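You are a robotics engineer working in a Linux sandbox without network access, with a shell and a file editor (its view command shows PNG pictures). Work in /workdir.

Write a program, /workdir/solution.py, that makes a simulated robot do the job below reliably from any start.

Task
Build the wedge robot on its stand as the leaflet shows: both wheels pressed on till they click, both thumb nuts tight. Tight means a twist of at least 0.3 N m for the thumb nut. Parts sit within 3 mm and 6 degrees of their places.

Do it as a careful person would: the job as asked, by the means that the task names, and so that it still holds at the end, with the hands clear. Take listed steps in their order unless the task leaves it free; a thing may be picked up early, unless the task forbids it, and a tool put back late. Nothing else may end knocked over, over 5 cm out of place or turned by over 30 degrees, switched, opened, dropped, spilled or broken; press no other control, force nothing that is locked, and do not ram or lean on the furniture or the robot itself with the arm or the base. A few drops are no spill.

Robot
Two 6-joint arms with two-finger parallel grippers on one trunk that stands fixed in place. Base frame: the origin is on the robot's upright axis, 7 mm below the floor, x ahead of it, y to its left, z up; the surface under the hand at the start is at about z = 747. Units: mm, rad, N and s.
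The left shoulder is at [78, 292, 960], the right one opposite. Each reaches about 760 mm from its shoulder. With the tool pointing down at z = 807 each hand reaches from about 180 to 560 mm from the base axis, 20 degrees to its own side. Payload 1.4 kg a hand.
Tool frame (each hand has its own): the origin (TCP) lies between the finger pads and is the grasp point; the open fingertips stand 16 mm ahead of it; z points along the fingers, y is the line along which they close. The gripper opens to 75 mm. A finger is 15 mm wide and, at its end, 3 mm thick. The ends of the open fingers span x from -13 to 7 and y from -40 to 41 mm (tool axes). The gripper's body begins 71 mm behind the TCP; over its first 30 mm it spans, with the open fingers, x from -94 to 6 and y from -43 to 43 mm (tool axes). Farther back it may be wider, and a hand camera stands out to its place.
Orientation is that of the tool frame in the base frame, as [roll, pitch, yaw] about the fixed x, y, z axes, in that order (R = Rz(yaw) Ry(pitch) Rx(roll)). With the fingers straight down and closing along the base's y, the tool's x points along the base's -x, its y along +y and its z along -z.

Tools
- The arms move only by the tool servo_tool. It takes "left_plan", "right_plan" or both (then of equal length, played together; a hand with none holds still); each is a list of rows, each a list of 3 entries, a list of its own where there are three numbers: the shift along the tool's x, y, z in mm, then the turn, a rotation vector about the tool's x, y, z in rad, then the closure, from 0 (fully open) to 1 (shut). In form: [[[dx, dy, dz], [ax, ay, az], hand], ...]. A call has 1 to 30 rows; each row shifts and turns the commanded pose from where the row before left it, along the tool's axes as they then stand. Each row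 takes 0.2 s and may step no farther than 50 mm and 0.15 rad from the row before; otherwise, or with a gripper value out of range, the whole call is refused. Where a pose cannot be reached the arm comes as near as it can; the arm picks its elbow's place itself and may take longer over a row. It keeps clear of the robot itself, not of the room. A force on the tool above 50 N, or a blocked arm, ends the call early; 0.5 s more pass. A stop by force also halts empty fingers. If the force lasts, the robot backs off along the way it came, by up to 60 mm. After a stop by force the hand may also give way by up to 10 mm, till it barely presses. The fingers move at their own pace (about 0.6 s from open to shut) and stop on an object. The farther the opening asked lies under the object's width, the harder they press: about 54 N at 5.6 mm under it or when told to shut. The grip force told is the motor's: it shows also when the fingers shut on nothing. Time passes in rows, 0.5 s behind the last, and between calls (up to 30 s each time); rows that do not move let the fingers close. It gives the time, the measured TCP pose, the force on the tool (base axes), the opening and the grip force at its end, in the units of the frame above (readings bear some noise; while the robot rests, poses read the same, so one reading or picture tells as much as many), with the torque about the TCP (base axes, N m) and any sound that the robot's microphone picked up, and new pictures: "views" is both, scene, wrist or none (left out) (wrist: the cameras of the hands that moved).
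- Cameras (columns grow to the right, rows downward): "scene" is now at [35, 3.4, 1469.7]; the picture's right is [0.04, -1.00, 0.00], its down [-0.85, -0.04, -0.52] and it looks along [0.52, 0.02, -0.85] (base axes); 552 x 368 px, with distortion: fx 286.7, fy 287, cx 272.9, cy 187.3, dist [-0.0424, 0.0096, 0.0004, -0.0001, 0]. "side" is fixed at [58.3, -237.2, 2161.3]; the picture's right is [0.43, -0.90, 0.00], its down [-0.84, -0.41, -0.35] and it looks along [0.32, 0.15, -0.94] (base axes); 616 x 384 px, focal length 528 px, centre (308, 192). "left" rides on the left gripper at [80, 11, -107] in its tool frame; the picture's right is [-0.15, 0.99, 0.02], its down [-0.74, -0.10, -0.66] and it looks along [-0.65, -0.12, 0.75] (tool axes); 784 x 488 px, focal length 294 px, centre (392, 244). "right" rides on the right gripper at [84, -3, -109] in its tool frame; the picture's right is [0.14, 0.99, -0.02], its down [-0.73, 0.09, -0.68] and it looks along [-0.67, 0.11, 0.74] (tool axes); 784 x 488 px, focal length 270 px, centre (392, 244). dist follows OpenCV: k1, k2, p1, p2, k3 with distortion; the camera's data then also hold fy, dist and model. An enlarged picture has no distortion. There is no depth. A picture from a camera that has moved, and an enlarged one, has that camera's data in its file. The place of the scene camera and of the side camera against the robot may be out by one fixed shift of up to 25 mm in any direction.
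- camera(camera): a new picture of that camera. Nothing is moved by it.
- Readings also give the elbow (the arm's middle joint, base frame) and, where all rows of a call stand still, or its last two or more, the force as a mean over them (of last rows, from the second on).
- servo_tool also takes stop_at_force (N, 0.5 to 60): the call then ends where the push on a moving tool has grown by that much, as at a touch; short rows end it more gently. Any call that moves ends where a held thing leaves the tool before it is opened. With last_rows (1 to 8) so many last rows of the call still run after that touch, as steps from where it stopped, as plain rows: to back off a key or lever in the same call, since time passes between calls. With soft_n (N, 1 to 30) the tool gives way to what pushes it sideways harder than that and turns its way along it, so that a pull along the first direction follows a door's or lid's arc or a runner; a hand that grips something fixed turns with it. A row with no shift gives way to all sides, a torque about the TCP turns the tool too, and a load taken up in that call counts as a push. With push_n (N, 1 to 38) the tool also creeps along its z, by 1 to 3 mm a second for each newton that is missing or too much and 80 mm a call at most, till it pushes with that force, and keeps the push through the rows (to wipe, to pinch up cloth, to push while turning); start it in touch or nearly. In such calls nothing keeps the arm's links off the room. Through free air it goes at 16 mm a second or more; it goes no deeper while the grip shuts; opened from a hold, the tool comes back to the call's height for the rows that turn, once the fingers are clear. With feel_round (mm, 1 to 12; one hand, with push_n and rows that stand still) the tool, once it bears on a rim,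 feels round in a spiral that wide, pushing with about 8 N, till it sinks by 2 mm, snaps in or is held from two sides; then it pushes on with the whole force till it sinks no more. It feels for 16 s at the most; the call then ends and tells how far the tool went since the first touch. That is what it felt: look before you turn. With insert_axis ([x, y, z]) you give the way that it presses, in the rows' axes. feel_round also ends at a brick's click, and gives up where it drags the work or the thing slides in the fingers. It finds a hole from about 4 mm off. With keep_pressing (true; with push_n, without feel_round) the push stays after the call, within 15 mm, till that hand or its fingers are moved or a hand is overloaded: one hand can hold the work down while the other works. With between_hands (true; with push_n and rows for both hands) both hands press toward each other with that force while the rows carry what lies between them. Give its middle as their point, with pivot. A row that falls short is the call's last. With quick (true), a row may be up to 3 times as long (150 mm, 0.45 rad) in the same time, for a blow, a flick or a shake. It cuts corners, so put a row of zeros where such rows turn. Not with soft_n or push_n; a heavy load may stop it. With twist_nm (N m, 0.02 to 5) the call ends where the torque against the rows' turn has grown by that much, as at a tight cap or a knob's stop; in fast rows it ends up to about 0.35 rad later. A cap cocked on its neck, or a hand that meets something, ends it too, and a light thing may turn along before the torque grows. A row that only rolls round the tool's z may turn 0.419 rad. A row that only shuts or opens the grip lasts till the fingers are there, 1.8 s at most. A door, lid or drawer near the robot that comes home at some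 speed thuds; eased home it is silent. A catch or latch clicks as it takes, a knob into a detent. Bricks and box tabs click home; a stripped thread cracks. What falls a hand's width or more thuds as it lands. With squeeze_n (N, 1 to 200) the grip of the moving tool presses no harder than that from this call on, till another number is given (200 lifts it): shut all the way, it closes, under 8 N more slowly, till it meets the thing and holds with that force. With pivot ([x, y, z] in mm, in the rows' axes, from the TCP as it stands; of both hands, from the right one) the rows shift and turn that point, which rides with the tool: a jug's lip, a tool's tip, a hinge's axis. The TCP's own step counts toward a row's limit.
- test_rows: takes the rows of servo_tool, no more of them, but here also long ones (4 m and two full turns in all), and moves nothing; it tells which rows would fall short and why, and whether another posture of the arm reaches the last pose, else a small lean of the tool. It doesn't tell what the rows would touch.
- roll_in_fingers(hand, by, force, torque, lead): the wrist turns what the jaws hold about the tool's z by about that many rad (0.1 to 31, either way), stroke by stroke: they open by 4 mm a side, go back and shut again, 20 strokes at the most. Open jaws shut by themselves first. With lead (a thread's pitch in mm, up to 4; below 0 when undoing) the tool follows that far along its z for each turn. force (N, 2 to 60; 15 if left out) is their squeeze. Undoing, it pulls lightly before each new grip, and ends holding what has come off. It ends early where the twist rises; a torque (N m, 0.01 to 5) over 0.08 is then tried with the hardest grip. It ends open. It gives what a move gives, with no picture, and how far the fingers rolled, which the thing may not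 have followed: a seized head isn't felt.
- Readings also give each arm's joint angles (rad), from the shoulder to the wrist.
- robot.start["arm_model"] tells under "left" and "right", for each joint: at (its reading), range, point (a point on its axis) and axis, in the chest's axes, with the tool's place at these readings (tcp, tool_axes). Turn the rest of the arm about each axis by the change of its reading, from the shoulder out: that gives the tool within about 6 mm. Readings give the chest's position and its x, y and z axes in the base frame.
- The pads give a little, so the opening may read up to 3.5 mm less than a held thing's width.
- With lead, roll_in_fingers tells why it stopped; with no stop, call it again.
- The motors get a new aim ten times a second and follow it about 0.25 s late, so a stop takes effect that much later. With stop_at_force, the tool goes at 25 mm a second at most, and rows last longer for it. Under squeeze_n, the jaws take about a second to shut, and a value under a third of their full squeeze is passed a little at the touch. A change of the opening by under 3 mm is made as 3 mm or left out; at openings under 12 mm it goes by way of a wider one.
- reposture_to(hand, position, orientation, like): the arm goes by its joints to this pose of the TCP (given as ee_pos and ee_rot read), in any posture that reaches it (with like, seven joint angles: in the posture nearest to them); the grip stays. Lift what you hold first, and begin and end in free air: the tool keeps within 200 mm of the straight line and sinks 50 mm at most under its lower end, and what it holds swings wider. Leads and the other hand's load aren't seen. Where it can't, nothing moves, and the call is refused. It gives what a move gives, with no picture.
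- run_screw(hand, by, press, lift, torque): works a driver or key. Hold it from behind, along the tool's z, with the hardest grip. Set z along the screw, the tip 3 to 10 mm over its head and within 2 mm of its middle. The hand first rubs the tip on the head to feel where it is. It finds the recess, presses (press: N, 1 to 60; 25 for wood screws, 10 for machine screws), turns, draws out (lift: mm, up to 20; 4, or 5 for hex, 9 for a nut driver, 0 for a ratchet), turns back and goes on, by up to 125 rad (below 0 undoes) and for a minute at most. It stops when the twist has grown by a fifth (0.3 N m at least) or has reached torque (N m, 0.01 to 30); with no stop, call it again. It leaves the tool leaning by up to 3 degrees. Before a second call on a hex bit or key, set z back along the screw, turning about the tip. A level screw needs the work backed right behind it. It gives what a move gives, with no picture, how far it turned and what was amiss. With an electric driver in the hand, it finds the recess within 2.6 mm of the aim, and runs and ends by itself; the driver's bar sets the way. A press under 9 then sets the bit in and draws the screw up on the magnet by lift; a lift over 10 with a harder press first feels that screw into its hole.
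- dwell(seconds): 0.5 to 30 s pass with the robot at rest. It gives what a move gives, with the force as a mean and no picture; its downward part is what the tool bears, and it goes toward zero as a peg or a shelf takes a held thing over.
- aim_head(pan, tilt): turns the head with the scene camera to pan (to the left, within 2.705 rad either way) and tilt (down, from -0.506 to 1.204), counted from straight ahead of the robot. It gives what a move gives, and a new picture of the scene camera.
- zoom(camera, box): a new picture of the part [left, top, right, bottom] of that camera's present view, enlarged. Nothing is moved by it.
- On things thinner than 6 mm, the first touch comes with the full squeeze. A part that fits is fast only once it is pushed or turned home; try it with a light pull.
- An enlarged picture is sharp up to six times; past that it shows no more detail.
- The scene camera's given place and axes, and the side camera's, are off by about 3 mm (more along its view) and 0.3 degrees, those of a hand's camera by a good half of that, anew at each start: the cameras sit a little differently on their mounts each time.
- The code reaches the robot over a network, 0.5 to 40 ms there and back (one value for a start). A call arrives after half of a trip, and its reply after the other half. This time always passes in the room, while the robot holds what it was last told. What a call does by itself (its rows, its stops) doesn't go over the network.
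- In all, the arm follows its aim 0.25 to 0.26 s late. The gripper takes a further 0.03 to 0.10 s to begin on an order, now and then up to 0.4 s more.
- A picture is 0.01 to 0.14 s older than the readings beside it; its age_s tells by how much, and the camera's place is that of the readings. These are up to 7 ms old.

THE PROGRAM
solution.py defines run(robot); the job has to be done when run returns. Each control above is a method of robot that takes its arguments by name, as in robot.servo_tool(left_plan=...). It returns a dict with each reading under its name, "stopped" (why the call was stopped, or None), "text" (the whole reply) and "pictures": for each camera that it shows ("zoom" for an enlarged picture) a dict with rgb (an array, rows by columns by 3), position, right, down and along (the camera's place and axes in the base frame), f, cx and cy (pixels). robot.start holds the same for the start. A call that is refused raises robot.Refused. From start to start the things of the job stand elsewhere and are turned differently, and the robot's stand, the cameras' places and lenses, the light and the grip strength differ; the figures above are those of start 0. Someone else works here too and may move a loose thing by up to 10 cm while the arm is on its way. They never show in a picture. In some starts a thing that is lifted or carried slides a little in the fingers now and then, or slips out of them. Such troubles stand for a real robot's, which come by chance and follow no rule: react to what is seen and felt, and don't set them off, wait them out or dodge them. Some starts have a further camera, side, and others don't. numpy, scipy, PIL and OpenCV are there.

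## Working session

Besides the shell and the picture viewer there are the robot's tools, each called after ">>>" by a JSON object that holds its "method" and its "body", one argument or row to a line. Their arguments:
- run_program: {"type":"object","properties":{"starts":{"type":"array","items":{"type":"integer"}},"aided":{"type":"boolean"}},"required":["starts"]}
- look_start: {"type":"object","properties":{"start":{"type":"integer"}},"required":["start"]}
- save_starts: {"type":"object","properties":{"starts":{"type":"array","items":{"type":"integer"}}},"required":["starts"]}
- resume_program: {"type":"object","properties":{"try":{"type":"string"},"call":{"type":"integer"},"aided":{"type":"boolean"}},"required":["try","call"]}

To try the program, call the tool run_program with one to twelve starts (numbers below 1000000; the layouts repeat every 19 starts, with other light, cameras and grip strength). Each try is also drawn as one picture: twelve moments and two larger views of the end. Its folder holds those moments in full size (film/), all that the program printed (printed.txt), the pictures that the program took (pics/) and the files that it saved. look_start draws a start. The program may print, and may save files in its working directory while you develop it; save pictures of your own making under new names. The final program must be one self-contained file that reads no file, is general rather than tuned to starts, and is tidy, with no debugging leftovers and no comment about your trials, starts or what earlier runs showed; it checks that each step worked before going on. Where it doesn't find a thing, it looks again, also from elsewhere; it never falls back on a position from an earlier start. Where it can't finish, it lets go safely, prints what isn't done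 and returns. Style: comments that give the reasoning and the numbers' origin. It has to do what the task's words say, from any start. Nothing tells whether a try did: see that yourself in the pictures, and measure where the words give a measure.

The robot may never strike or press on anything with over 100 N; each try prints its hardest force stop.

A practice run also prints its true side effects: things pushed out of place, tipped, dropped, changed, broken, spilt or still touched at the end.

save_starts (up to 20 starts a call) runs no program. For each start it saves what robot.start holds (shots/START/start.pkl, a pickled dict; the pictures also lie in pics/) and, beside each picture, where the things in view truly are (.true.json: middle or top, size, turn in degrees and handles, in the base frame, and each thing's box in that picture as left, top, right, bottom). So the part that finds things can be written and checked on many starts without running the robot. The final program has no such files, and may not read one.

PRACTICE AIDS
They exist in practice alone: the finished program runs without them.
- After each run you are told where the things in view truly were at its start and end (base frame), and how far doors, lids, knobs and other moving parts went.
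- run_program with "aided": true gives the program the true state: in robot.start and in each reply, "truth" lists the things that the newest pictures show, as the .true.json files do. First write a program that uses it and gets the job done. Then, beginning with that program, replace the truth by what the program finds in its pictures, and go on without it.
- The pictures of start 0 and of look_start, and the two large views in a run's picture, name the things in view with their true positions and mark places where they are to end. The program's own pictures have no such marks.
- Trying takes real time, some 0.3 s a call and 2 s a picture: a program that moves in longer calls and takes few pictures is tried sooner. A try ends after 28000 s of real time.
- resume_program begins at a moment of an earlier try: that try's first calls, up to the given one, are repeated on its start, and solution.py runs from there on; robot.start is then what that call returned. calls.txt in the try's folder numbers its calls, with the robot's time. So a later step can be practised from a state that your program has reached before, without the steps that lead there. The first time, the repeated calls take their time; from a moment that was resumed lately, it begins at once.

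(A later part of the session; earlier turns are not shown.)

```bash
cd /workdir && ls src dev tools && wc -l src/* && cat tools/build.sh && cat src/a_geom.py src/e_arm.py
```

```text
dev:
base0.py
full.py
hands0.py
hands1.py
harness.py
models.py
trace.py
x1.py
x2.py
x3.py
x4.py
x5.py
x6.py
x7.py
x8.py
x9.py
xs.py
xt.py

src:
a_geom.py
b_shape.py
c_parts.py
d_view.py
e_arm.py
f_cal.py
g_kit.py
h_bench.py
i_find.py
j_route.py
k_hands.py
l_build.py
m_fast.py
n_job.py

tools:
asm.py
build.sh
calls.py
cl.py
crop.py
depths.py
drift.py
lib.py
log.sh
logv.py
lst.py
mont.py
show.py
slips.py
stirs.py
sub.py
tips.py
   107 src/a_geom.py
   160 src/b_shape.py
   129 src/c_parts.py
   252 src/d_view.py
   265 src/e_arm.py
   143 src/f_cal.py
   118 src/g_kit.py
   174 src/h_bench.py
   231 src/i_find.py
    98 src/j_route.py
   151 src/k_hands.py
   145 src/l_build.py
   204 src/m_fast.py
   117 src/n_job.py
  2294 total
#!/bin/bash
# build.sh [experiment files...]
cd /workdir; cat src/*.py > solution.py
if [ $# -gt 0 ]; then cat dev/harness.py "$@" >> solution.py; fi
python3 -m py_compile solution.py
from functools import lru_cache
from itertools import product

import cv2
import numpy as np
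from scipy.optimize import least_squares
from scipy.spatial import ConvexHull
from scipy.spatial.transform import Rotation

# ---------------------------------------------------------------- geometry

DEG = np.pi / 180
EX, EY, EZ = np.eye(3)
norm = np.linalg.norm


def rotv(v):
    return cv2.Rodrigues(np.asarray(v, float))[0]


def rot_log(R):
    return Rotation.from_matrix(R).as_rotvec()


def rz(angle):
    return rotv([0, 0, angle])


def unit(v):
    v = np.asarray(v, float)
    return v / (norm(v, axis=-1, keepdims=True) + 1e-12)


def wrap(angle):
    return (angle + np.pi) % (2 * np.pi) - np.pi


def pose(R=None, p=(0, 0, 0)):
    T = np.eye(4)
    if R is not None:
        T[:3, :3] = R
    T[:3, 3] = p
    return T


def shift(*p):
    return pose(None, p)


def turn(*v):
    return pose(rotv(v))


def about(point, v):
    """A turn about an axis through a point."""
    return shift(*point) @ turn(*v) @ shift(*-point)


def inv(T):
    return pose(T[:3, :3].T, -T[:3, :3].T @ T[:3, 3])


def apply(T, points):
    return np.asarray(points, float) @ T[:3, :3].T + T[:3, 3]


def as_pose(six):
    """A pose from a shift and a rotation vector."""
    return pose(rotv(six[3:]), six[:3])


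def as_six(T):
    return np.r_[T[:3, 3], rot_log(T[:3, :3])]


def angle_of(T):
    return norm(rot_log(T[:3, :3]))


def between(a, b):
    """The least rotation that takes direction a to direction b."""
    axis = np.cross(a, b)
    return rotv(unit(axis) * np.arctan2(norm(axis), np.dot(a, b)))


def angle_between(a, b):
    return np.arctan2(norm(np.cross(a, b)), np.dot(a, b))


def heading(v):
    return np.arctan2(v[1], v[0])


def rowdot(a, b):
    return np.einsum('...i,...i->...', a, b)


def corners_of(xs, ys, zs):
    return np.array(list(product(xs, ys, zs)), float)


def straight(a, b, step):
    """Poses from a (left out) to b, at most step mm or a two-hundredth as many rad apart."""
    move = as_six(inv(a) @ b)
    count = int(max(norm(move[:3]), 200 * norm(move[3:])) / step) + 1
    return [a @ as_pose(move * (i + 1) / count) for i in range(count)]


# ------------------------------------------------------------- the robot

TOOL_DOWN = np.diag([-1., 1, -1])
OPENING = 75.
# N mm per rad, from the force that is read against the joints' lag when the tool leans on something.
STIFFNESS = np.array([80, 80, 80, 10, 10, 10]) * 1e3
# Some three times the angle within which friction holds each joint.
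SHIVER = np.array([8, 25, -25, 15, 15, 15]) * 1e-3
PALM = corners_of((-94, 6), (-48, 48), (-101, -66))


class Trouble(Exception):
    """A step did not work; the caller may try it afresh."""


class Arm:
    """One arm. Poses given to it and by it are true ones; only `read` and `aim` are in the motors' terms."""

    def __init__(self, rig, side):
        self.rig, self.side = rig, side
        self.sign = 1 if side == 'left' else -1
        model = rig.state['arm_model'][side]
        real = [0, 1, 3, 4, 5, 6]
        point, axis, at, span = (np.array(model[k])[real] for k in ('point', 'axis', 'at', 'range'))
        point = point + rig.state['chest position']
        tool = pose(Rotation.from_matrix(np.array(model['tool_axes']).T).as_matrix(),
                    np.add(model['tcp'], rig.state['chest position']))
        # The last two axes cross in the arm's plane, which gives the joints in closed form.
        wrist = point[5] + axis[5] * (axis[5] @ (point[4] - point[5]))
        self.foot = np.r_[point[0, :2], point[1, 2]]
        self.links = norm([point[1] - self.foot, point[2] - point[1], point[3] - point[2], wrist - point[3]], axis=1)
        self.wrist = apply(inv(tool), wrist)
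        q = self.angles(tool)
        sense = np.sign(rowdot(axis, self.joints(q)[1]))
        self.limits = np.sort(q[:, None] + sense[:, None] * (span - at[:, None]), axis=1)
        self.errors = np.zeros(9)
        self.mount = inv(self.read) @ camera_pose(rig.state['pictures'][side])
        self.aim = self.read
        self.closure = 0.
        self.held, self.hold, self.source = None, None, None

    def angles(self, T):
        """Swing, shoulder, elbow, wrist pitch, wrist tilt and roll for a tool pose (elbow 0: out of reach)."""
        _, upper, fore, neck = self.links
        wrist = apply(T, self.wrist) - self.foot
        swing = heading(wrist)
        R = rz(-swing) @ T[:3, :3]
        pitch = np.arctan2(R[0, 2], R[2, 2]) % (2 * np.pi)
        R = rotv([0, -pitch, 0]) @ R
        out = norm(wrist[:2]) - self.links[0] - neck * np.sin(pitch)
        up = wrist[2] - neck * np.cos(pitch)
        elbow = np.arccos(np.clip((out ** 2 + up ** 2 - upper ** 2 - fore ** 2) / (2 * upper * fore), -1, 1))
        shoulder = np.arctan2(out, up) - np.arctan2(fore * np.sin(elbow), upper + fore * np.cos(elbow))
        return np.array([swing, shoulder, elbow, pitch - shoulder - elbow,
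                         np.arctan2(-R[1, 2], R[2, 2]), np.arctan2(-R[0, 1], R[0, 0])])

    def joints(self, q):
        """The joints' places and axes, and the tool's pose."""
        steps = (np.zeros(3), self.links[0] * EX, *(length * EZ for length in self.links[1:]), np.zeros(3))
        R, p, places, axes = np.eye(3), self.foot, [], []
        for angle, step, axis in zip(q, steps, (EZ, EY, EY, EY, EX, EZ)):
            p = p + R @ step
            places.append(p)
            axes.append(R @ axis)
            R = R @ rotv(angle * axis)
        return np.array(places), np.array(axes), pose(R, p - R @ self.wrist)

    def tool_at(self, q):
        return self.joints(q)[2]

    def joint_error(self, q, errors=None):
        """True less read angles: a fixed offset each, and sag in step with the lever of the hand's weight."""
        errors = self.errors if errors is None else errors
        places, axes, tool = self.joints(q)
        lever = rowdot(np.cross(apply(tool, (-30, 0, -110)) - places, -EZ), axes) / 300
        return errors[:6] + lever * errors[[8, 6, 7, 8, 8, 8]]

    def true_from(self, read, errors=None):
        q = self.angles(read)
        return self.tool_at(q + self.joint_error(q, errors)) @ inv(self.tool_at(q)) @ read

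    def motor_angles(self, T):
        q = self.angles(T)
        return q - self.joint_error(q - self.joint_error(q))

    def room(self, T):
        """How far (rad) the nearest joint is from its end at this pose; below 0 it can't be reached."""
        q = self.angles(T)
        both = np.array([q, q - self.errors[:6]])
        # A nearly straight elbow can't be steered, so 0.3 rad counts as its end.
        return min((both - self.limits[:, 0]).min(), (self.limits[:, 1] - both).min(), both[:, 2].min() - .3) - .03

    @property
    def read(self):
        state = self.rig.state
        return pose(Rotation.from_euler('xyz', state[self.side + '_ee_rot']).as_matrix(), state[self.side + '_ee_pos'])

    @property
    def tool(self):
        return self.true_from(self.read)

    @property
    def width(self):
        return self.rig.state[self.side + '_gripper_width']

    @property
    def force(self):
        state = self.rig.state
        return np.array(state.get(self.side + '_mean force', state[self.side + '_force']))

    @property
    def torque(self):
        return np.array(self.rig.state[self.side + '_torque'])

    def rows(self, aims):
        """The robot rounds each row, so they are rounded here first and the aim is reckoned from that."""
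        rows = []
        for aim in aims:
            step = as_six(inv(self.aim) @ aim)
            step = np.r_[step[:3].round(1), step[3:].round(3)]
            rows.append([step[:3].tolist(), step[3:].tolist(), float(self.closure)])
            self.aim = self.aim @ as_pose(step)
        return rows

    def split(self, aims):
        """The same way in steps that one row may take."""
        steps, last = [], self.aim
        for aim in aims:
            move = as_six(inv(last) @ aim)
            count = int(max(norm(move[:3]) / 45, norm(move[3:]) / .14)) + 1
            steps += [last @ as_pose(move * (i + 1) / count) for i in range(count)]
            last = aim
        return steps

    def send(self, aims, **options):
        aims = self.split(aims)
        for i in range(0, len(aims), 30):
            reply = self.rig.call('servo_tool', **{self.side + '_plan': self.rows(aims[i:i + 30])}, **options)
            if reply['stopped'] or 'out of reach' in reply['text']:
                self.aim = self.read
            if reply['stopped'] and 'twist_nm' in options and 'torque' in reply['stopped']:
                break
            if reply['stopped']:
                raise Trouble(f"the {self.side} arm was stopped: {reply['stopped']}")
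        return reply

    def follow(self, poses, **options):
        return self.send([self.aim_for(T) for T in poses], **options)

    def glide(self, *poses, step=6):
        """Straight lines through these poses, slowly enough for the soft joints to keep to them."""
        corners = (self.true_from(self.aim),) + poses
        self.follow([T for a, b in zip(corners, poses) for T in straight(a, b, step)] + [poses[-1]])

    def settle(self, T):
        """Joint friction leaves the tool up to 3 mm off; a fading shiver brings that under 1 mm."""
        q = self.motor_angles(T)
        way = [self.aim_for(pose_) for pose_ in straight(self.true_from(self.aim), T, 4)]
        self.send(way + [self.within_reach(q + SHIVER * (-1) ** i * max(0, 1 - i / 14)) for i in range(17)])
        # What is left in free air is the load's sag.
        if norm((self.read - self.aim)[:3, 3]) < 15:
            self.aim = self.read

    def nudge(self, T):
        """Make up for what the readings show to be missing to this pose."""
        for _ in range(3):
            miss = as_six(inv(self.tool) @ T)
            if not 1.2 < norm(miss[:3]) < 9:
                break
            self.send([self.aim @ as_pose(.8 * miss)] * 2)

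    def fingers(self, opening):
        self.closure = 1 - min(opening, OPENING) / OPENING
        self.send([self.aim] * 2)

    def ease(self):
        """Unwind the joints, so that they don't flick anything as the fingers open."""
        self.send(straight(self.aim, self.read, 12) + [self.read] * 2)

    def withdraw(self, opening):
        self.ease()
        self.fingers(opening)
        self.glide(shift(0, 0, 30) @ self.tool)

    def pressing(self, aim, force, point, torque=(0, 0, 0)):
        """The aim that winds the soft joints up to this force (through a point in the tool's frame) and torque."""
        q = self.angles(aim)
        places, axes, tool = self.joints(q + self.joint_error(q))
        load = rowdot(np.cross(apply(tool, point) - places, force) + torque, axes)
        return self.within_reach(q + load / STIFFNESS)

    def within_reach(self, q):
        return self.tool_at(q.clip(self.limits[:, 0] + .015, self.limits[:, 1] - .015))

    def aim_for(self, T):
        return self.within_reach(self.motor_angles(T))

    def swing_to(self, goal, **options):
        a, b = self.angles(self.aim), self.motor_angles(goal)
        count = int(np.abs(b - a).max() / .1) + 1
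        return self.send([self.tool_at(a + (b - a) * min(1, (i + 1) / count)) for i in range(count + 1)], **options)

    def look(self, point=None, radius=60):
        view = self.rig.picture(self.side, self.tool @ self.mount, point, radius)
        view.T = self.tool @ self.mount
        for corners in finger_shape(round(self.width)).hulls + [PALM]:
            view.cover(apply(self.tool, corners), 1.2 * view.pixels_per_mm(self.tool[:3, 3]))
        return view

    def seat_camera(self):
        """The fingers in the picture tell how the camera sits on this hand."""
        view = self.look(apply(self.tool, (-8, 0, -8)), 42)
        view.T = self.mount
        view.covered[:] = 0
        shape, prior = finger_shape(self.width), belief(1.7, .003, self.mount)
        rough = seek(view, shape, [np.eye(4)], prior, 6, grain=.6)
        found = fit([view], shape, rough.T, prior, 1., expected=np.eye(4))
        if found.support > .7:
            self.mount = inv(found.T) @ self.mount
        return found.support > .7


class Rig:
    """The robot: its latest readings, its arms and its cameras."""

    def __init__(self, robot):
        self.robot, self.state = robot, robot.start
        self.lenses = dict(robot.start['pictures'])
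        self.scene_fix = np.eye(4)
        self.clicks = 0
        self.arms = [Arm(self, side) for side in ('left', 'right')]

    def call(self, name, **arguments):
        try:
            reply = getattr(self.robot, name)(**arguments)
        except self.robot.Refused as refusal:
            raise Trouble(f'{name} was refused: {refusal}') from None
        self.clicks += any(sound in reply['text'].partition('heard:')[2] for sound in ('click', 'snap'))
        if 'left_ee_pos' in reply:
            self.state = reply
        return reply

    def picture(self, camera, T, point, radius):
        """A view of the camera at pose T, enlarged round a point if one is given."""
        whole = View(self.lenses[camera], T)
        size = np.array([whole.width, whole.height])
        centre, half = size / 2, size / 2
        if point is not None:
            flat = (whole.project(point) - whole.centre) / whole.f
            bend = 1 + self.lenses[camera].get('dist', [0])[0] * min(flat @ flat, 2)
            centre = whole.centre + whole.f * flat * bend
            half = radius * whole.pixels_per_mm(point) * np.sqrt(1 + flat ** 2)
            # Past six times an enlarged picture shows nothing more.
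            half = size * np.clip((half / size).max(), 1 / 13, .5)
            centre = centre.clip(half, size - half)
        box = [int(round(x)) for x in np.r_[centre - half, centre + half]]
        return View(self.call('zoom', camera=camera, box=box)['pictures']['zoom'], T)

    def aim_head(self, pan, tilt):
        self.lenses['scene'] = self.call('aim_head', pan=float(pan), tilt=float(tilt))['pictures']['scene']

    def look(self, point=None, radius=60):
        return self.picture('scene', self.scene_fix @ camera_pose(self.lenses['scene']), point, radius)
```

```bash
cd /workdir && cat src/j_route.py src/h_bench.py
```

```text
# -------------------------------------------------------- choosing grips

class Move:
    """One carry: the part's pose at both ends, among those that look alike, and how it is held."""

    def __init__(self, arm, grip, start, goal, last):
        self.arm, self.grip, self.last = arm, grip, last
        (_, self.start, self.opening), self.goal = start, goal[1]
        self.cost = start[0] + goal[0] + grip.cost


class Router:
    """Finds a grip that fits both where a part lies and at its seat, else a place to set it down and grip anew."""

    def __init__(self, bench, finder):
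        self.bench, self.finder = bench, finder

    def holds(self, part, T, spares=(22, 10), grips=None):
        """For each arm and grip that can hold the part at T: the cost, the part's pose and the fingers' opening."""
        best = {}
        # A part that seems to lie in the board shows only how far the heights are out.
        sunk = max(0, -self.bench.over_ground(apply(T, part.shape.corners)))
        for t, grip in product([np.eye(4)], grips) if grips else product(part.kind.turns, part.kind.grips):
            tool = T @ t @ grip.T
            if tool[2, 2] > -.6:
                continue
            rooms = {arm: min(arm.room(tool), arm.room(shift(0, 0, 25) @ tool)) for arm in self.bench.rig.arms}
            if max(rooms.values()) < .03:
                continue
            for spare in spares:
                opening = min(OPENING, grip.width + spare)
                crowding = self.bench.crowding(shift(0, 0, sunk) @ tool, opening, part)
                if crowding is None:
                    continue
                for arm, room in rooms.items():
                    cost = crowding + .3 / max(room, 1e-3) + (spares[0] - spare) / 8 + 8 * tool[2, 1] ** 2
                    if room > .03 and cost < best.get((arm, grip), [np.inf])[0]:
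                        best[arm, grip] = cost, T @ t, opening
                if crowding < 1.5:
                    break
        return best

    def starts(self, part):
        """The holds where it lies. Out of their reach it is taken askew, and the closing pads right it."""
        holds = self.holds(part, part.T)
        for angle, arm in product((.15, .3), self.bench.rig.arms):
            axis = unit(np.cross(part.middle - arm.foot, EZ))
            holds = holds or self.holds(part, about(part.middle, angle * axis) @ part.T)
            holds = holds or self.holds(part, about(part.middle, -angle * axis) @ part.T)
        return holds

    @staticmethod
    def link(starts, goals, last=False):
        moves = [Move(*key, start, goals[key], last) for key, start in starts.items() if key in goals]
        return min(moves, key=lambda move: move.cost, default=None)

    def free_spot(self, part, arm, distance):
        """A bare place on the board with room round it, at about this distance from an arm."""
        bench, reach = self.bench, part.shape.reach
        spots = apply(bench.board, corners_of(range(-330, 331, 15), range(-110, 111, 15), [0]))
        crowd = np.min([norm((spots - apply(T, shape.middle))[:, :2], axis=1) - shape.reach
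                        for shape, T in bench.things(part)], axis=0) - reach
        # Wheels and ramp will stand out from the chassis.
        crowd = np.minimum(crowd, norm((spots - apply(bench.place, (0, -25, 0)))[:, :2], axis=1) - 140 - reach)
        bare = np.array([self.finder.bare_round(spot) for spot in spots]) - .8 * reach
        merit = (np.minimum(crowd, 70) + 10 * np.minimum(crowd - 5, 0) + 10 * np.minimum(bare - 5, 0)
                 - .4 * np.abs(norm((spots - arm.foot)[:, :2], axis=1) - distance) + np.minimum(spots[:, 0] - 330, 0))
        return spots[merit.argmax()]

    def stops(self, part, rests, distances=(360,)):
        spots = [self.free_spot(part, *choice) for choice in product(self.bench.rig.arms, distances)]
        return [self.holds(part, part.kind.lying(spot, yaw, rest), [22])
                for spot in spots for rest in rests for yaw in part.kind.yaws(rest, 30)]

    def next_move(self, part, goals):
        """The first carry of the cheapest way to one of these holds; each setting down counts 4."""
        starts = self.starts(part)
        direct = self.link(starts, goals, True)
        ways = [(direct.cost, direct)] if direct else []
        if not starts or not goals:
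            raise Trouble(f'there is no room to grip the {part.kind.name}')
        if direct and direct.cost < min(cost + grip.cost for (_, grip), (cost, *_) in goals.items()) + 6:
            return direct
        usual = part.kind.rests[:1]
        for choices in ((usual,), (usual, (300, 440, 520)), (part.kind.rests, (330, 450))):
            stops = self.stops(part, *choices)
            firsts = [(stop, move) for stop in stops if (move := self.link(starts, stop))]
            lasts = [(stop, move) for stop in stops if (move := self.link(stop, goals))]
            for (here, first), (there, last) in product(firsts, lasts):
                if here is there:
                    ways.append((first.cost + 4 + last.cost, first))
                elif middle := self.link(here, there):
                    ways.append((first.cost + 4 + middle.cost + 4 + last.cost, first))
            if ways:
                return min(ways, key=lambda way: way[0])[1]
        raise Trouble(f'no chain of grips brings the {part.kind.name} to its seat')

# ------------------------------------------------- the bench and the ways

# Half the board's length and width.
BOARD = np.array([390, 165])


def block(xs, ys, zs):
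    s = Shape()
    s.solid(corners_of(xs, ys, zs), 0)
    return s.finish()


@lru_cache(None)
def hand_points(opening):
    """Points on the fingers' edges, the palm, the wrist and the camera, in the tool's frame."""
    cuts = np.array([(16.3, -7.2, 0, 3.5), (-10.9, -31, 1.2, 8.2), (-31, -49, 2, 17), (-55, -92, 3, 27)])
    points = []
    for z in np.r_[16.3:-20:-4, -22:-56:-5.5]:
        rear, inner, outer = (np.interp(-z, -cuts[:, 0], cuts[:, k]) for k in (1, 2, 3))
        across = [d * (opening / 2 + y) for d in (1, -1) for y in (inner, outer)]
        points.append(corners_of((rear, (rear + 6.6) / 2, 6.6), across, [z]))
    points.append(corners_of((-94, -44, 6), (-48, 0, 48), (-71, -101)))
    points += [corners_of([-44 + 38 * np.cos(a)], [38 * np.sin(a)], range(-110, -211, -10))
               for a in np.arange(8) * np.pi / 4]
    points.append(corners_of((66, 110), (-30, 0, 30), (-150, -135, -120, -105)))
    return np.vstack(points)


class Bench:
    """What is known to stand where, and the ways that keep clear of it."""

    def __init__(self, rig, scale, place):
        self.rig, self.scale, self.place = rig, scale, place
        self.kinds = kit(scale)
        self.chassis = self.assembly = chassis_shape(scale)
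        self.parts = []
        # The board is 780 x 330 x 9 and carries the chassis 20 above it, 10 behind its middle.
        self.board = place @ shift(0, -10 * scale, -20 * scale)
        self.board_z = self.board[2, 3]
        self.table_z = self.board_z - 9 * scale
        self.fixtures = [(block(*scale * np.array([(-390, 390), (-165, 165), (-60, 0)])), self.board),
                         (block(*scale * np.array([(-78, 78), (-46, -9), (-60, 8)])), place)]
        # The plate that carries the arms, with 8 mm to spare.
        self.shelf = block((-200, 168), (-408, 408), (0, 901))

    def things(self, *but):
        """Shapes and poses of the chassis and of all parts that are not in a hand."""
        but += tuple(arm.held for arm in self.rig.arms)
        return [(self.chassis, self.place)] + [(p.shape, p.T) for p in self.parts if p not in but]

    def loose(self, *but):
        return self.things(*but, *(part for part in self.parts if part.done))[1:]

    def mark(self, part, seat, done=False):
        """Note how far a part is mounted. Those that are done count to the chassis, and help to find it in pictures."""
        part.seat, part.done = seat, done
        if done and part.kind.name != 'nut':
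            part.T = self.place @ seat
        whole = Shape(self.chassis.step)
        whole.include(self.chassis, np.eye(4))
        for other in self.parts:
            if other.done:
                # The ramp's nose droops till the plate lies on it, so its edges don't count.
                whole.include(other.shape, inv(self.place) @ other.T, other.kind.name != 'ramp')
        self.assembly = whole.finish()

    def move_chassis(self, T):
        for part in self.parts:
            if part.seat is not None:
                part.T = T @ inv(self.place) @ part.T
        self.place = T

    def ground_at(self, point):
        """The height of what a part there lies on and, at the board's edge, the axis that it may tip about."""
        local = apply(inv(self.board), point)[:2]
        beyond = np.abs(local) - self.scale * BOARD
        outward = self.board[:3, beyond.argmax()] * np.sign(local[beyond.argmax()])
        brink = np.cross(EZ, outward) if abs(beyond.max()) < 25 else None
        return (self.board_z if beyond.max() < 0 else self.table_z), brink

    def clearance(self, points, *but):
        """The least distance of these points to the chassis and the parts, and to what lies under them."""
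        least = 30.
        for shape, T in self.things(*but):
            near = points[norm(points - apply(T, shape.middle), axis=1) < shape.reach + least]
            if len(near):
                least = min(least, shape.gap(apply(inv(T), near)).min())
        return min(least, self.shelf.gap(points).min()), self.over_ground(points)

    def over_ground(self, points):
        gaps = [shape.gap(apply(inv(T), points)).min() for shape, T in self.fixtures]
        return min(*gaps, points[:, 2].min() - self.table_z)

    def behind(self, points):
        """How far these points reach into the space behind the board, where the leaflet leans."""
        local = apply(inv(self.board), points)
        return max(0, (local[:, 1] - 165 * self.scale - .3 * local[:, 2]).max())

    def outline(self, arm):
        points = hand_points(round(arm.width))
        if arm.held:
            points = np.vstack([points, apply(arm.hold, arm.held.shape.corners)])
        return points

    def raised(self, arm, T):
        """The pose over T at which the hand and its load pass over everything on the bench."""
        points = self.outline(arm)
        # The plate's handle ends 49 mm over the chassis's foot; the arm may trail by 15.
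        top = max([self.place[2, 3] + 49] + [apply(at, shape.corners)[:, 2].max() for shape, at in self.loose()])
        T = shift(0, 0, max(0, top + 16 - apply(T, points)[:, 2].min())) @ T
        for _ in range(40):
            outward = unit((T[:3, 3] - arm.foot) * (1, 1, 0))
            if self.shelf.gap(apply(T, points)).min() < 6:
                T = shift(0, 0, 5) @ T
            elif arm.angles(T)[2] < .3:
                T = shift(*(-3 * outward)) @ T
            else:
                break
        return T

    def travel(self, arm, goal, **options):
        """Up, across by the joints, and down to the goal."""
        here = arm.true_from(arm.aim)
        a, b = self.raised(arm, here), self.raised(arm, goal)
        qa, qb = arm.angles(a), arm.angles(b)
        count = int(max(np.abs(qb - qa).max() / .12, norm(b[:3, 3] - a[:3, 3]) / 35)) + 1
        across = []
        for share in np.arange(1, count + 1) / count:
            T = arm.tool_at(qa + share * (qb - qa))
            T[2, 3] = a[2, 3] + share * (b[2, 3] - a[2, 3])
            across.append(self.raised(arm, T))
        return arm.follow(straight(here, a, 20) + [a] + across + [b] + straight(b, goal, 15) + [goal], **options)

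    @staticmethod
    def parked(arm):
        return norm(arm.tool[:3, 3] - park_pose(arm)[:3, 3]) < 50

    def park(self, *but):
        for arm in self.rig.arms:
            if arm not in but and not self.parked(arm):
                self.travel(arm, park_pose(arm))

    def crowding(self, T, opening, *but):
        """How tight it is round the hand at this pose; None where it doesn't fit."""
        points = apply(T, hand_points(round(opening)))
        things, ground = self.clearance(points, *but)
        if things < .5 or ground < 1.5:
            return None
        return 6 / (things + 1) + self.behind(points) / 10

    def visit(self, part, least=45):
        """Bring a free hand to where its camera has a close view of a part, each time from a new side."""
        options = []
        # Places that the camera sees well, in the tool's frame: ahead of the fingers, then farther and aside.
        spots = [(-25, 0, 45), (-25, 0, 75), (0, 0, 120), (0, 70, 120), (0, -70, 120), (0, 100, 170), (0, -100, 170)]
        for arm, yaw, lean, spot in product(self.rig.arms, range(0, 360, 20), (-15, 0, 15, 30), spots):
            R = rz(yaw * DEG) @ TOOL_DOWN @ rotv([0, -lean * DEG, 0])
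            T = pose(R, part.middle - R @ spot)
            points = apply(T, hand_points(OPENING))
            if spot[2] >= least and not arm.held and arm.room(T) > .06 and min(self.clearance(points)) > 12:
                look = unit((T @ arm.mount)[:3, 3] - part.middle)
                merit = min([.4] + [norm(look - earlier) for earlier in part.looks]) - norm(spot) / 250
                # A face that has yet to be told is best seen squarely, all else from above.
                merit += look[2] / 3 if part.faced else abs(look @ part.T[:3, :3] @ part.kind.out)
                options.append((merit - .02 / arm.room(T) - self.behind(points) / 100, arm, T, look))
        if not options:
            raise Trouble(f'no hand gets a view of the {part.kind.name}')
        _, arm, T, look = max(options, key=lambda option: option[0])
        part.looks.append(look)
        self.park(arm)
        arm.closure = 0.
        self.travel(arm, T)
        return arm
```

```bash
cd /workdir && cat src/k_hands.py src/l_build.py src/n_job.py
```

```text
# ----------------------------------------------------- fetching the parts

class Fetcher:
    """Brings a part into a hand, held so that it can go to its seat."""

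    def __init__(self, bench):
        self.bench = bench
        self.finder = Finder(bench)
        self.router = Router(bench, self.finder)

    def check(self, arm, part):
        """Look at a loose part from close by: does it lie as was thought? If it has gone, it is sought anew."""
        bench, kind = self.bench, part.kind
        view = arm.look(part.middle, part.shape.reach + 22)
        found = seek(view, part.shape, [part.T], belief(6, .05), 14, bench.things(part), grain=.9)
        if found.support < .75:
            other = self.finder.identify(kind, view, part.middle, bench.things(part))
            if other.merit > found.merit + .1:
                found, part.faced = other, False
        if found.merit < SURE - .05:
            self.finder.lose(arm, part)
            return False
        # A small difference lies in the cameras, and so holds for the neighbours as well.
        error = apply(found.T, part.shape.middle) - part.middle
        for other in bench.parts:
            if other is not part and other.seat is None and norm(error) < 12 and norm(other.middle - part.middle) < 130:
                other.T = shift(*error) @ other.T
        before, part.T = part.T, found.T
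        face(part, view)
        part.T = min((part.T @ t for t in kind.turns), key=lambda T: angle_of(inv(before) @ T))
        return part.faced and angle_of(inv(before) @ part.T) < .35

    def take(self, part, move):
        bench, arm = self.bench, move.arm
        chosen = inv(part.T) @ move.start

        def tool(height):
            T = part.T @ chosen @ move.grip.T
            return shift(*(height * unit(EZ - T[2, 1] * T[:3, 1]))) @ T

        bench.park(arm)
        arm.closure = 1 - move.opening / OPENING
        bench.travel(arm, tool(45 if arm.room(tool(45)) > 0 else 30))
        if not self.check(arm, part):
            return False
        if arm.room(tool(0)) < -.02 or bench.clearance(apply(tool(0), hand_points(round(move.opening))), part)[0] < -1:
            return False
        arm.glide(tool(28), tool(0), step=7)
        arm.nudge(tool(0))
        hold = inv(arm.tool) @ part.T @ chosen
        arm.fingers(0)
        # The pads give by about a millimetre.
        if abs(arm.width + 1 - move.grip.width) > 4.5:
            arm.fingers(move.opening)
            arm.glide(tool(28))
            return False
        # Closing has centred the part between the pads.
        arm.held, arm.hold = part, shift(0, -(hold @ move.grip.T)[1, 3], 0) @ hold
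        arm.source, part.looks = part.T @ chosen, []
        arm.glide(tool(20))
        return True

    def in_hand(self, arm, view, others=()):
        """Measure how the held part sits in the fingers; it may have slid or swung between the pads."""
        shape, T = arm.held.shape, arm.tool @ arm.hold
        if arm.width < 5:
            raise Trouble(f'the {arm.held.kind.name} slipped out')
        prior = belief(2.5, .05)
        found = best_of([fit([view], shape, T, prior, 2.5, others), seek(view, shape, [T], prior, 7, others, grain=.8)])
        if found.support < SURE + .05:
            pads = apply(arm.tool, 10 * EZ)
            guesses = [shift(*(drop * EZ)) @ about(pads, angle * arm.tool[:3, 1]) @ T
                       for angle in np.arange(-.6, .61, .075) for drop in (0, -5)]
            found = best_of([found, seek(view, shape, guesses, belief(4, .1), 12, others, grain=1.)])
        if found.support < SURE - .1:
            raise Trouble(f'the {arm.held.kind.name} is not seen in the hand')
        arm.hold = inv(arm.tool) @ found.T

    def clings(self, arm, part, spare):
        """Whether a part that was let go has come up with one of the fingers."""
        view = arm.look(part.middle, part.shape.reach + 15)
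        carried = [arm.tool @ shift(0, side * spare / 2, 0) @ arm.hold for side in (1, -1)]
        stayed, *risen = (fit([view], part.shape, T, belief(3, .03), 4, self.bench.things(part))
                          for T in [part.T] + carried)
        return any(found.merit > max(SURE - .1, stayed.merit - .05) and
                   found.T[2, 3] - part.T[2, 3] > max(6, .6 * (T[2, 3] - part.T[2, 3]))
                   for found, T in zip(risen, carried))

    def let_go(self, arm, spare=10):
        """A part may cling to a pad; a push down on what carries it slides it off."""
        part, low = arm.held, arm.tool
        part.T, arm.held = low @ arm.hold, None
        arm.ease()
        arm.fingers(arm.width + spare)
        for push in (8, 14, 20):
            arm.glide(shift(0, 0, 16) @ low)
            if not self.clings(arm, part, spare):
                break
            arm.glide(shift(0, 0, -push) @ low, step=3)
        arm.glide(shift(0, 0, 30) @ low)

    def set_down(self, arm, goal):
        part = arm.held
        self.bench.travel(arm, shift(0, 0, 18) @ goal @ inv(arm.hold))
        try:
            self.in_hand(arm, arm.look(apply(arm.tool @ arm.hold, part.shape.middle), part.shape.reach + 15))
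        except Trouble as trouble:
            if arm.width < 5:
                raise
            print(f'{trouble}; it is set down as it was gripped')
        # 7 mm too low covers the error in height, and presses with some 3 N.
        arm.glide(*(shift(0, 0, z) @ goal @ inv(arm.hold) for z in (10, -7)), step=3)
        self.let_go(arm, 20)

    def put_aside(self, part):
        router, starts = self.router, self.router.starts(part)
        moves = [move for stop in router.stops(part, part.kind.rests[:1]) if (move := router.link(starts, stop))]
        move = min(moves, key=lambda move: move.cost, default=None)
        if move and self.take(part, move):
            self.set_down(move.arm, move.goal)

    def clear_way(self, kind, T):
        """Loose parts that lie where this one goes, or would be shut in by it, are put aside first."""
        for _ in range(3):
            near = [part for part in self.bench.parts if part.seat is None and part.kind is not kind
                    and min(kind.shape.gap(apply(inv(T) @ part.T, part.shape.corners) + lift * EZ - out * kind.out).min()
                            for lift in (0, 15) for out in (0, 25)) < 14]
            if near:
                self.put_aside(near[0])

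    def fetch(self, kind, seat):
        """The arm that now holds a part of this kind, and the part's goal on the chassis."""
        bench = self.bench
        for _ in range(9):
            self.finder.search([kind])
            loose = [part for part in bench.parts if part.kind is kind and part.seat is None]
            if not loose:
                raise Trouble(f'no {kind.name} is to be seen')
            part = min(loose, key=lambda part: norm(part.middle - (bench.place @ seat)[:3, 3]))
            if not part.faced:
                self.check(bench.visit(part), part)
                continue
            move = self.router.next_move(part, self.router.holds(part, bench.place @ seat, [5]))
            if not self.take(part, move):
                continue
            if move.last:
                return move.arm, inv(bench.place) @ move.goal
            self.set_down(move.arm, move.goal)
        raise Trouble(f'the {kind.name} could not be picked up')


# ------------------------------------------------------ seating the parts

def lock(view, shape, T, others, spin=.012):
    """Fit something that is known to some millimetres, and to spin rad about its z."""
    prior, ray = belief(3, (.012, .012, spin)), unit(apply(T, shape.middle) - view.T[:3, 3])
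    found = best_of([fit([view], shape, T, prior, 2.5, others), fit([view], shape, T, prior, 6, others)])
    for span, enough in ((9, .75), (20, SURE)):
        if found.support < enough:
            guesses = [shift(*(ray * farther * span)) @ T for farther in (-.45, 0, .45)]
            found = best_of([found, seek(view, shape, guesses, prior, span, others, grain=.9)])
    return found


class Placer:
    """Brings a held part into its seat."""

    def __init__(self, bench, fetcher):
        self.bench, self.fetcher = bench, fetcher

    def locate(self, view, others, over=None):
        """The chassis in a view, or None where too little of it shows, as from over the loose plate."""
        if over and over.kind.name == 'plate' and not over.done:
            return None
        found = lock(view, self.bench.assembly, self.bench.place, others)
        # The more edge is in view, the less of it can fit by chance.
        return found.T if found.length > 180 and found.support > .5 + 45 / found.length else None

    def watch(self, arm):
        """The other hand looks from the side, where the held part hides the chassis from its own hand's camera."""
        bench, part = self.bench, arm.held
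        other, = (a for a in bench.rig.arms if a is not arm)
        middle = apply(bench.place, 25 * EZ)
        if bench.parked(other):
            busy = apply(arm.tool, hand_points(round(arm.width)))
            options = []
            for way, distance, lean in product(range(50, 131, 10), (190, 220, 250), (10, 20)):
                R = rz(other.sign * (way - 180) * DEG) @ TOOL_DOWN
                T = pose(R @ rotv([0, -lean * DEG, 0]), middle + distance * R[:, 0] + 55 * EZ)
                points = apply(T, hand_points(OPENING))
                apart = norm(points[::3, None] - busy[::3], axis=2).min()
                if other.room(T) > .05 and min(bench.clearance(points)) > 12 and apart > 60:
                    options.append((abs(way - 90) + distance / 2 - lean + bench.behind(points), T))
            if not options:
                return None
            other.closure = 0.
            bench.travel(other, min(options, key=lambda option: option[0])[1])
        view = other.look(middle, 100)
        held = arm.tool @ arm.hold
        seen = lock(view, part.shape, held, bench.things() + [(finger_shape(round(arm.width)), arm.tool)])
        chassis = self.locate(view, bench.loose() + [(part.shape, seen.T)])
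        if chassis is None or seen.support < SURE:
            return None
        return held @ inv(seen.T) @ chassis

    def gauge(self, arm, goal):
        """The held part's pose against its goal. Both come from one picture, so the arm's errors drop out."""
        bench, part = self.bench, arm.held
        middle = apply(arm.tool @ arm.hold, part.shape.middle)
        view = arm.look((2 * middle + bench.place[:3, 3]) / 3, max(65, .8 * part.shape.reach))
        self.fetcher.in_hand(arm, view, bench.things())
        chassis = self.locate(view, bench.loose() + [(part.shape, arm.tool @ arm.hold)], part)
        if chassis is None:
            chassis = self.watch(arm)
        if chassis is not None:
            bench.move_chassis(chassis)
        return inv(bench.place @ goal) @ arm.tool @ arm.hold

    def tool_for(self, arm, goal, offset):
        return self.bench.place @ goal @ shift(*offset) @ inv(arm.hold)

    def stir(self, arm, goal, rows, depths, radii, forces):
        """Press the part toward its seat while the aim circles, as one feels a peg into its hole.

        Depth, radius and force are given at these rows and run evenly between them.
        Returns how far out of its seat and how far aside the part then is.
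        """
        kind, seat = arm.held.kind, self.bench.place @ goal
        across = np.roll(kind.out, 1)
        point = apply(arm.hold, np.zeros(3) if kind.name == 'ramp' else kind.shape.middle)
        aims = []
        for row in range(rows[-1]):
            depth, radius, force = (np.interp(row, rows, values) for values in (depths, radii, forces))
            offset = depth * kind.out + rotv(row * np.pi / 3 * kind.out) @ across * radius
            # A part that goes on two studs has to find its heading as well.
            twist = .005 * radius * np.sin(.45 * row) * (kind.name in ('ramp', 'plate'))
            aim = arm.aim_for(seat @ shift(*offset) @ turn(0, 0, twist) @ inv(arm.hold))
            aims.append(arm.pressing(aim, -force * seat[:3, :3] @ kind.out, point))
        arm.send(aims)
        offset = self.gauge(arm, goal)[:3, 3]
        return offset @ kind.out, norm(np.cross(offset, kind.out))

    def start(self, arm, goal):
        """Line the held part up and get it started in its seat; returns how far it has yet to go."""
        bench, kind = self.bench, arm.held.kind
        way = [(kind.entry + 5) * kind.out]
        if kind.name == 'motor':
            # The shaft goes down the wall's slot while the gearbox keeps 5 mm off the wall's top.
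            way = [(-5, 0, 30), (-5, 0, 18), (-2, 0, 11)]
        bench.travel(arm, shift(0, 0, 2) @ self.tool_for(arm, goal, way[0] + 8 * kind.out))
        self.gauge(arm, goal)
        # Friction keeps the part some 3 mm inside the aim's circle. The force stays under
        # the 6 N from which the board slides on the table.
        for wide, force in ((3.5, 1.5), (6, 2.5), (7.5, 3), (9, 3.5)):
            seated = self.tool_for(arm, goal, np.zeros(3))
            if arm.room(seated) < -.03 or min(bench.clearance(apply(seated, hand_points(round(arm.width))))) < -1:
                raise Trouble(f'the {kind.name} sits badly in the fingers')
            arm.settle(self.tool_for(arm, goal, way[0]))
            self.gauge(arm, goal)
            if way[1:]:
                arm.glide(*(self.tool_for(arm, goal, offset) for offset in way), step=3)
            depth, aside = self.stir(arm, goal, (3, 14, 20, 34, 50, 60),
                                     (np.dot(way[-1], kind.out),) + tuple(kind.entry - d for d in (0, 2, 3, 4, 5)),
                                     (0, 2.5, 2.5, wide, 2, 0), (0, 0, force / 2, force / 2, force, force))
            if depth < kind.entry - 2.5 and aside < 5:
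                return depth
            arm.glide(*(self.tool_for(arm, goal, offset) for offset in way[::-1]))
        raise Trouble(f'the {kind.name} does not find its seat')

    def push_in(self, arm, goal, depth):
        """A force that meets nothing throws the soft wrist aside, so it is put on only where the part sticks."""
        force = arm.held.kind.force
        for share in () if arm.held.kind.name == 'nut' else (0, .5, 1):
            depth, _ = self.stir(arm, goal, (0, 18, 26, 30), (depth - 3, -2, -1, 0), (2, 2.5, 1, 0),
                                 (share * force, share * force, force, force))
            if depth < 3:
                break
        self.fetcher.let_go(arm)

    def inspect(self, arm, part, goal):
        """The pose of a part against its goal, as this hand sees it after letting go."""
        bench = self.bench
        view = arm.look((2 * part.middle + bench.place[:3, 3]) / 3, max(70, part.shape.reach))
        yaws, spin = (part.kind.yaws(np.eye(4), 20), .2) if part.kind.name == 'nut' else ([0], .012)
        found = best_of(lock(view, part.shape, part.T @ turn(0, 0, yaw), bench.things(part), spin) for yaw in yaws)
        if found.support < SURE:
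            if part.looks:
                self.fetcher.finder.lose(arm, part)
            raise Trouble(f'the {part.kind.name} is not seen where it was left')
        chassis = self.locate(view, bench.loose(part) + [(part.shape, found.T)] * (not part.done), part)
        if chassis is not None:
            bench.move_chassis(chassis)
        part.T, part.looks = found.T, []
        return inv(bench.place @ goal) @ found.T


# ---------------------------------------------------------------- the job

class Builder:
    def __init__(self, bench):
        self.bench = bench
        self.fetcher = Fetcher(bench)
        self.placer = Placer(bench, self.fetcher)
        self.fastener = Fastener(bench, self.fetcher.router, self.placer)
        self.troubled = False

    def open_seats(self):
        return [(kind, seat) for kind in self.bench.kinds for seat in kind.seats
                if not any(part.seat is seat and part.done for part in self.bench.parts)]

    def place(self, kind, seat):
        """A part of this kind in this seat, perhaps from an earlier attempt, and its pose against the seat.

        A part that has started in its seat is never pulled out again, as that would lift the chassis.
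        """
        bench, placer = self.bench, self.placer
        self.fetcher.finder.search([kind])
        for part in bench.parts:
            if part.kind is kind and norm(part.middle - apply(bench.place @ seat, kind.shape.middle)) < 18:
                if kind.started(seen := placer.inspect(bench.visit(part), part, seat)):
                    return part, seen
                bench.mark(part, None)
        self.fetcher.clear_way(kind, bench.place @ seat)
        arm, goal = self.fetcher.fetch(kind, seat)
        part = arm.held
        placer.push_in(arm, goal, placer.start(arm, goal))
        if not kind.started(seen := placer.inspect(arm, part, seat)):
            raise Trouble(f'the {kind.name} does not sit in its place')
        return part, seen

    def mount(self, kind, seat):
        if kind.name == 'wheel' and self.troubled:
            # Trouble with a wheel may have levered its motor up.
            motor = self.bench.kinds[0]
            self.mount(motor, motor.seats[int(seat[0, 3] > 0)])
        clicks = self.bench.rig.clicks
        part, seen = self.place(kind, seat)
        self.bench.mark(part, seat)
        arm = self.fastener.finish(part, seen, clicks)
        if arm and not kind.home(self.placer.inspect(arm, part, seat)):
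            raise Trouble(f'the {kind.name} stays short of its place')
        self.bench.mark(part, seat, done=True)

    def free_hand(self, arm):
        """After trouble: put back what the hand holds, look for what it has lost, and bring it clear."""
        bench, part = self.bench, arm.held
        if part:
            arm.fingers(0)
        if part and part.seat is not None:
            self.fetcher.let_go(arm)
        elif part and arm.width > 5:
            out = (arm.tool @ arm.hold)[:3, :3] @ part.kind.out if part.kind.name == 'wheel' else EZ
            arm.ease()
            arm.glide(shift(*(20 * out)) @ arm.tool)
            self.fetcher.set_down(arm, arm.source)
        elif part:
            part.T, arm.held = arm.tool @ arm.hold, None
            part.T[2, 3] = bench.place[2, 3]
            bench.travel(arm, bench.raised(arm, shift(0, 0, 20) @ arm.tool))
            arm.fingers(OPENING)
            self.fetcher.finder.lose(arm, part)
        elif not bench.parked(arm):
            arm.withdraw(arm.width + 10)

    def free_hands(self):
        for arm in self.bench.rig.arms:
            for _ in range(3):
                try:
                    self.free_hand(arm)
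                    break
                except Trouble as trouble:
                    print(trouble)

    def insist(self, step, *arguments):
        """Try a step afresh after each trouble; tells whether it worked in the end."""
        for attempt in range(9):
            self.troubled = attempt > 0
            try:
                step(*arguments)
                return True
            except Trouble as trouble:
                print(trouble)
                self.free_hands()
        return False

    def build(self):
        """The leaflet's steps, each only once those before it are done."""
        self.insist(self.fetcher.finder.search, self.bench.kinds)
        if all(self.insist(self.mount, *job) for job in self.open_seats()):
            self.insist(self.fastener.centre, *(part for part in self.bench.parts if part.kind.name == 'plate'))
        self.insist(self.bench.park)


def survey(rig):
    for arm in rig.arms:
        arm.swing_to(park_pose(arm))
    rig.aim_head(0, 1.05)
    calibration = Calibration(rig, find_chassis(rig))
    calibration.run()
    return Bench(rig, calibration.scale, calibration.place)


def run(robot):
    try:
        builder = Builder(survey(Rig(robot)))
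    except Trouble as trouble:
        print(f'Nothing is built: {trouble}.')
        return
    builder.build()
    left = [kind.name for kind, _ in builder.open_seats()]
    print(f"Not done: {', '.join(left)}." if left else 'The wedge robot is built.')
```

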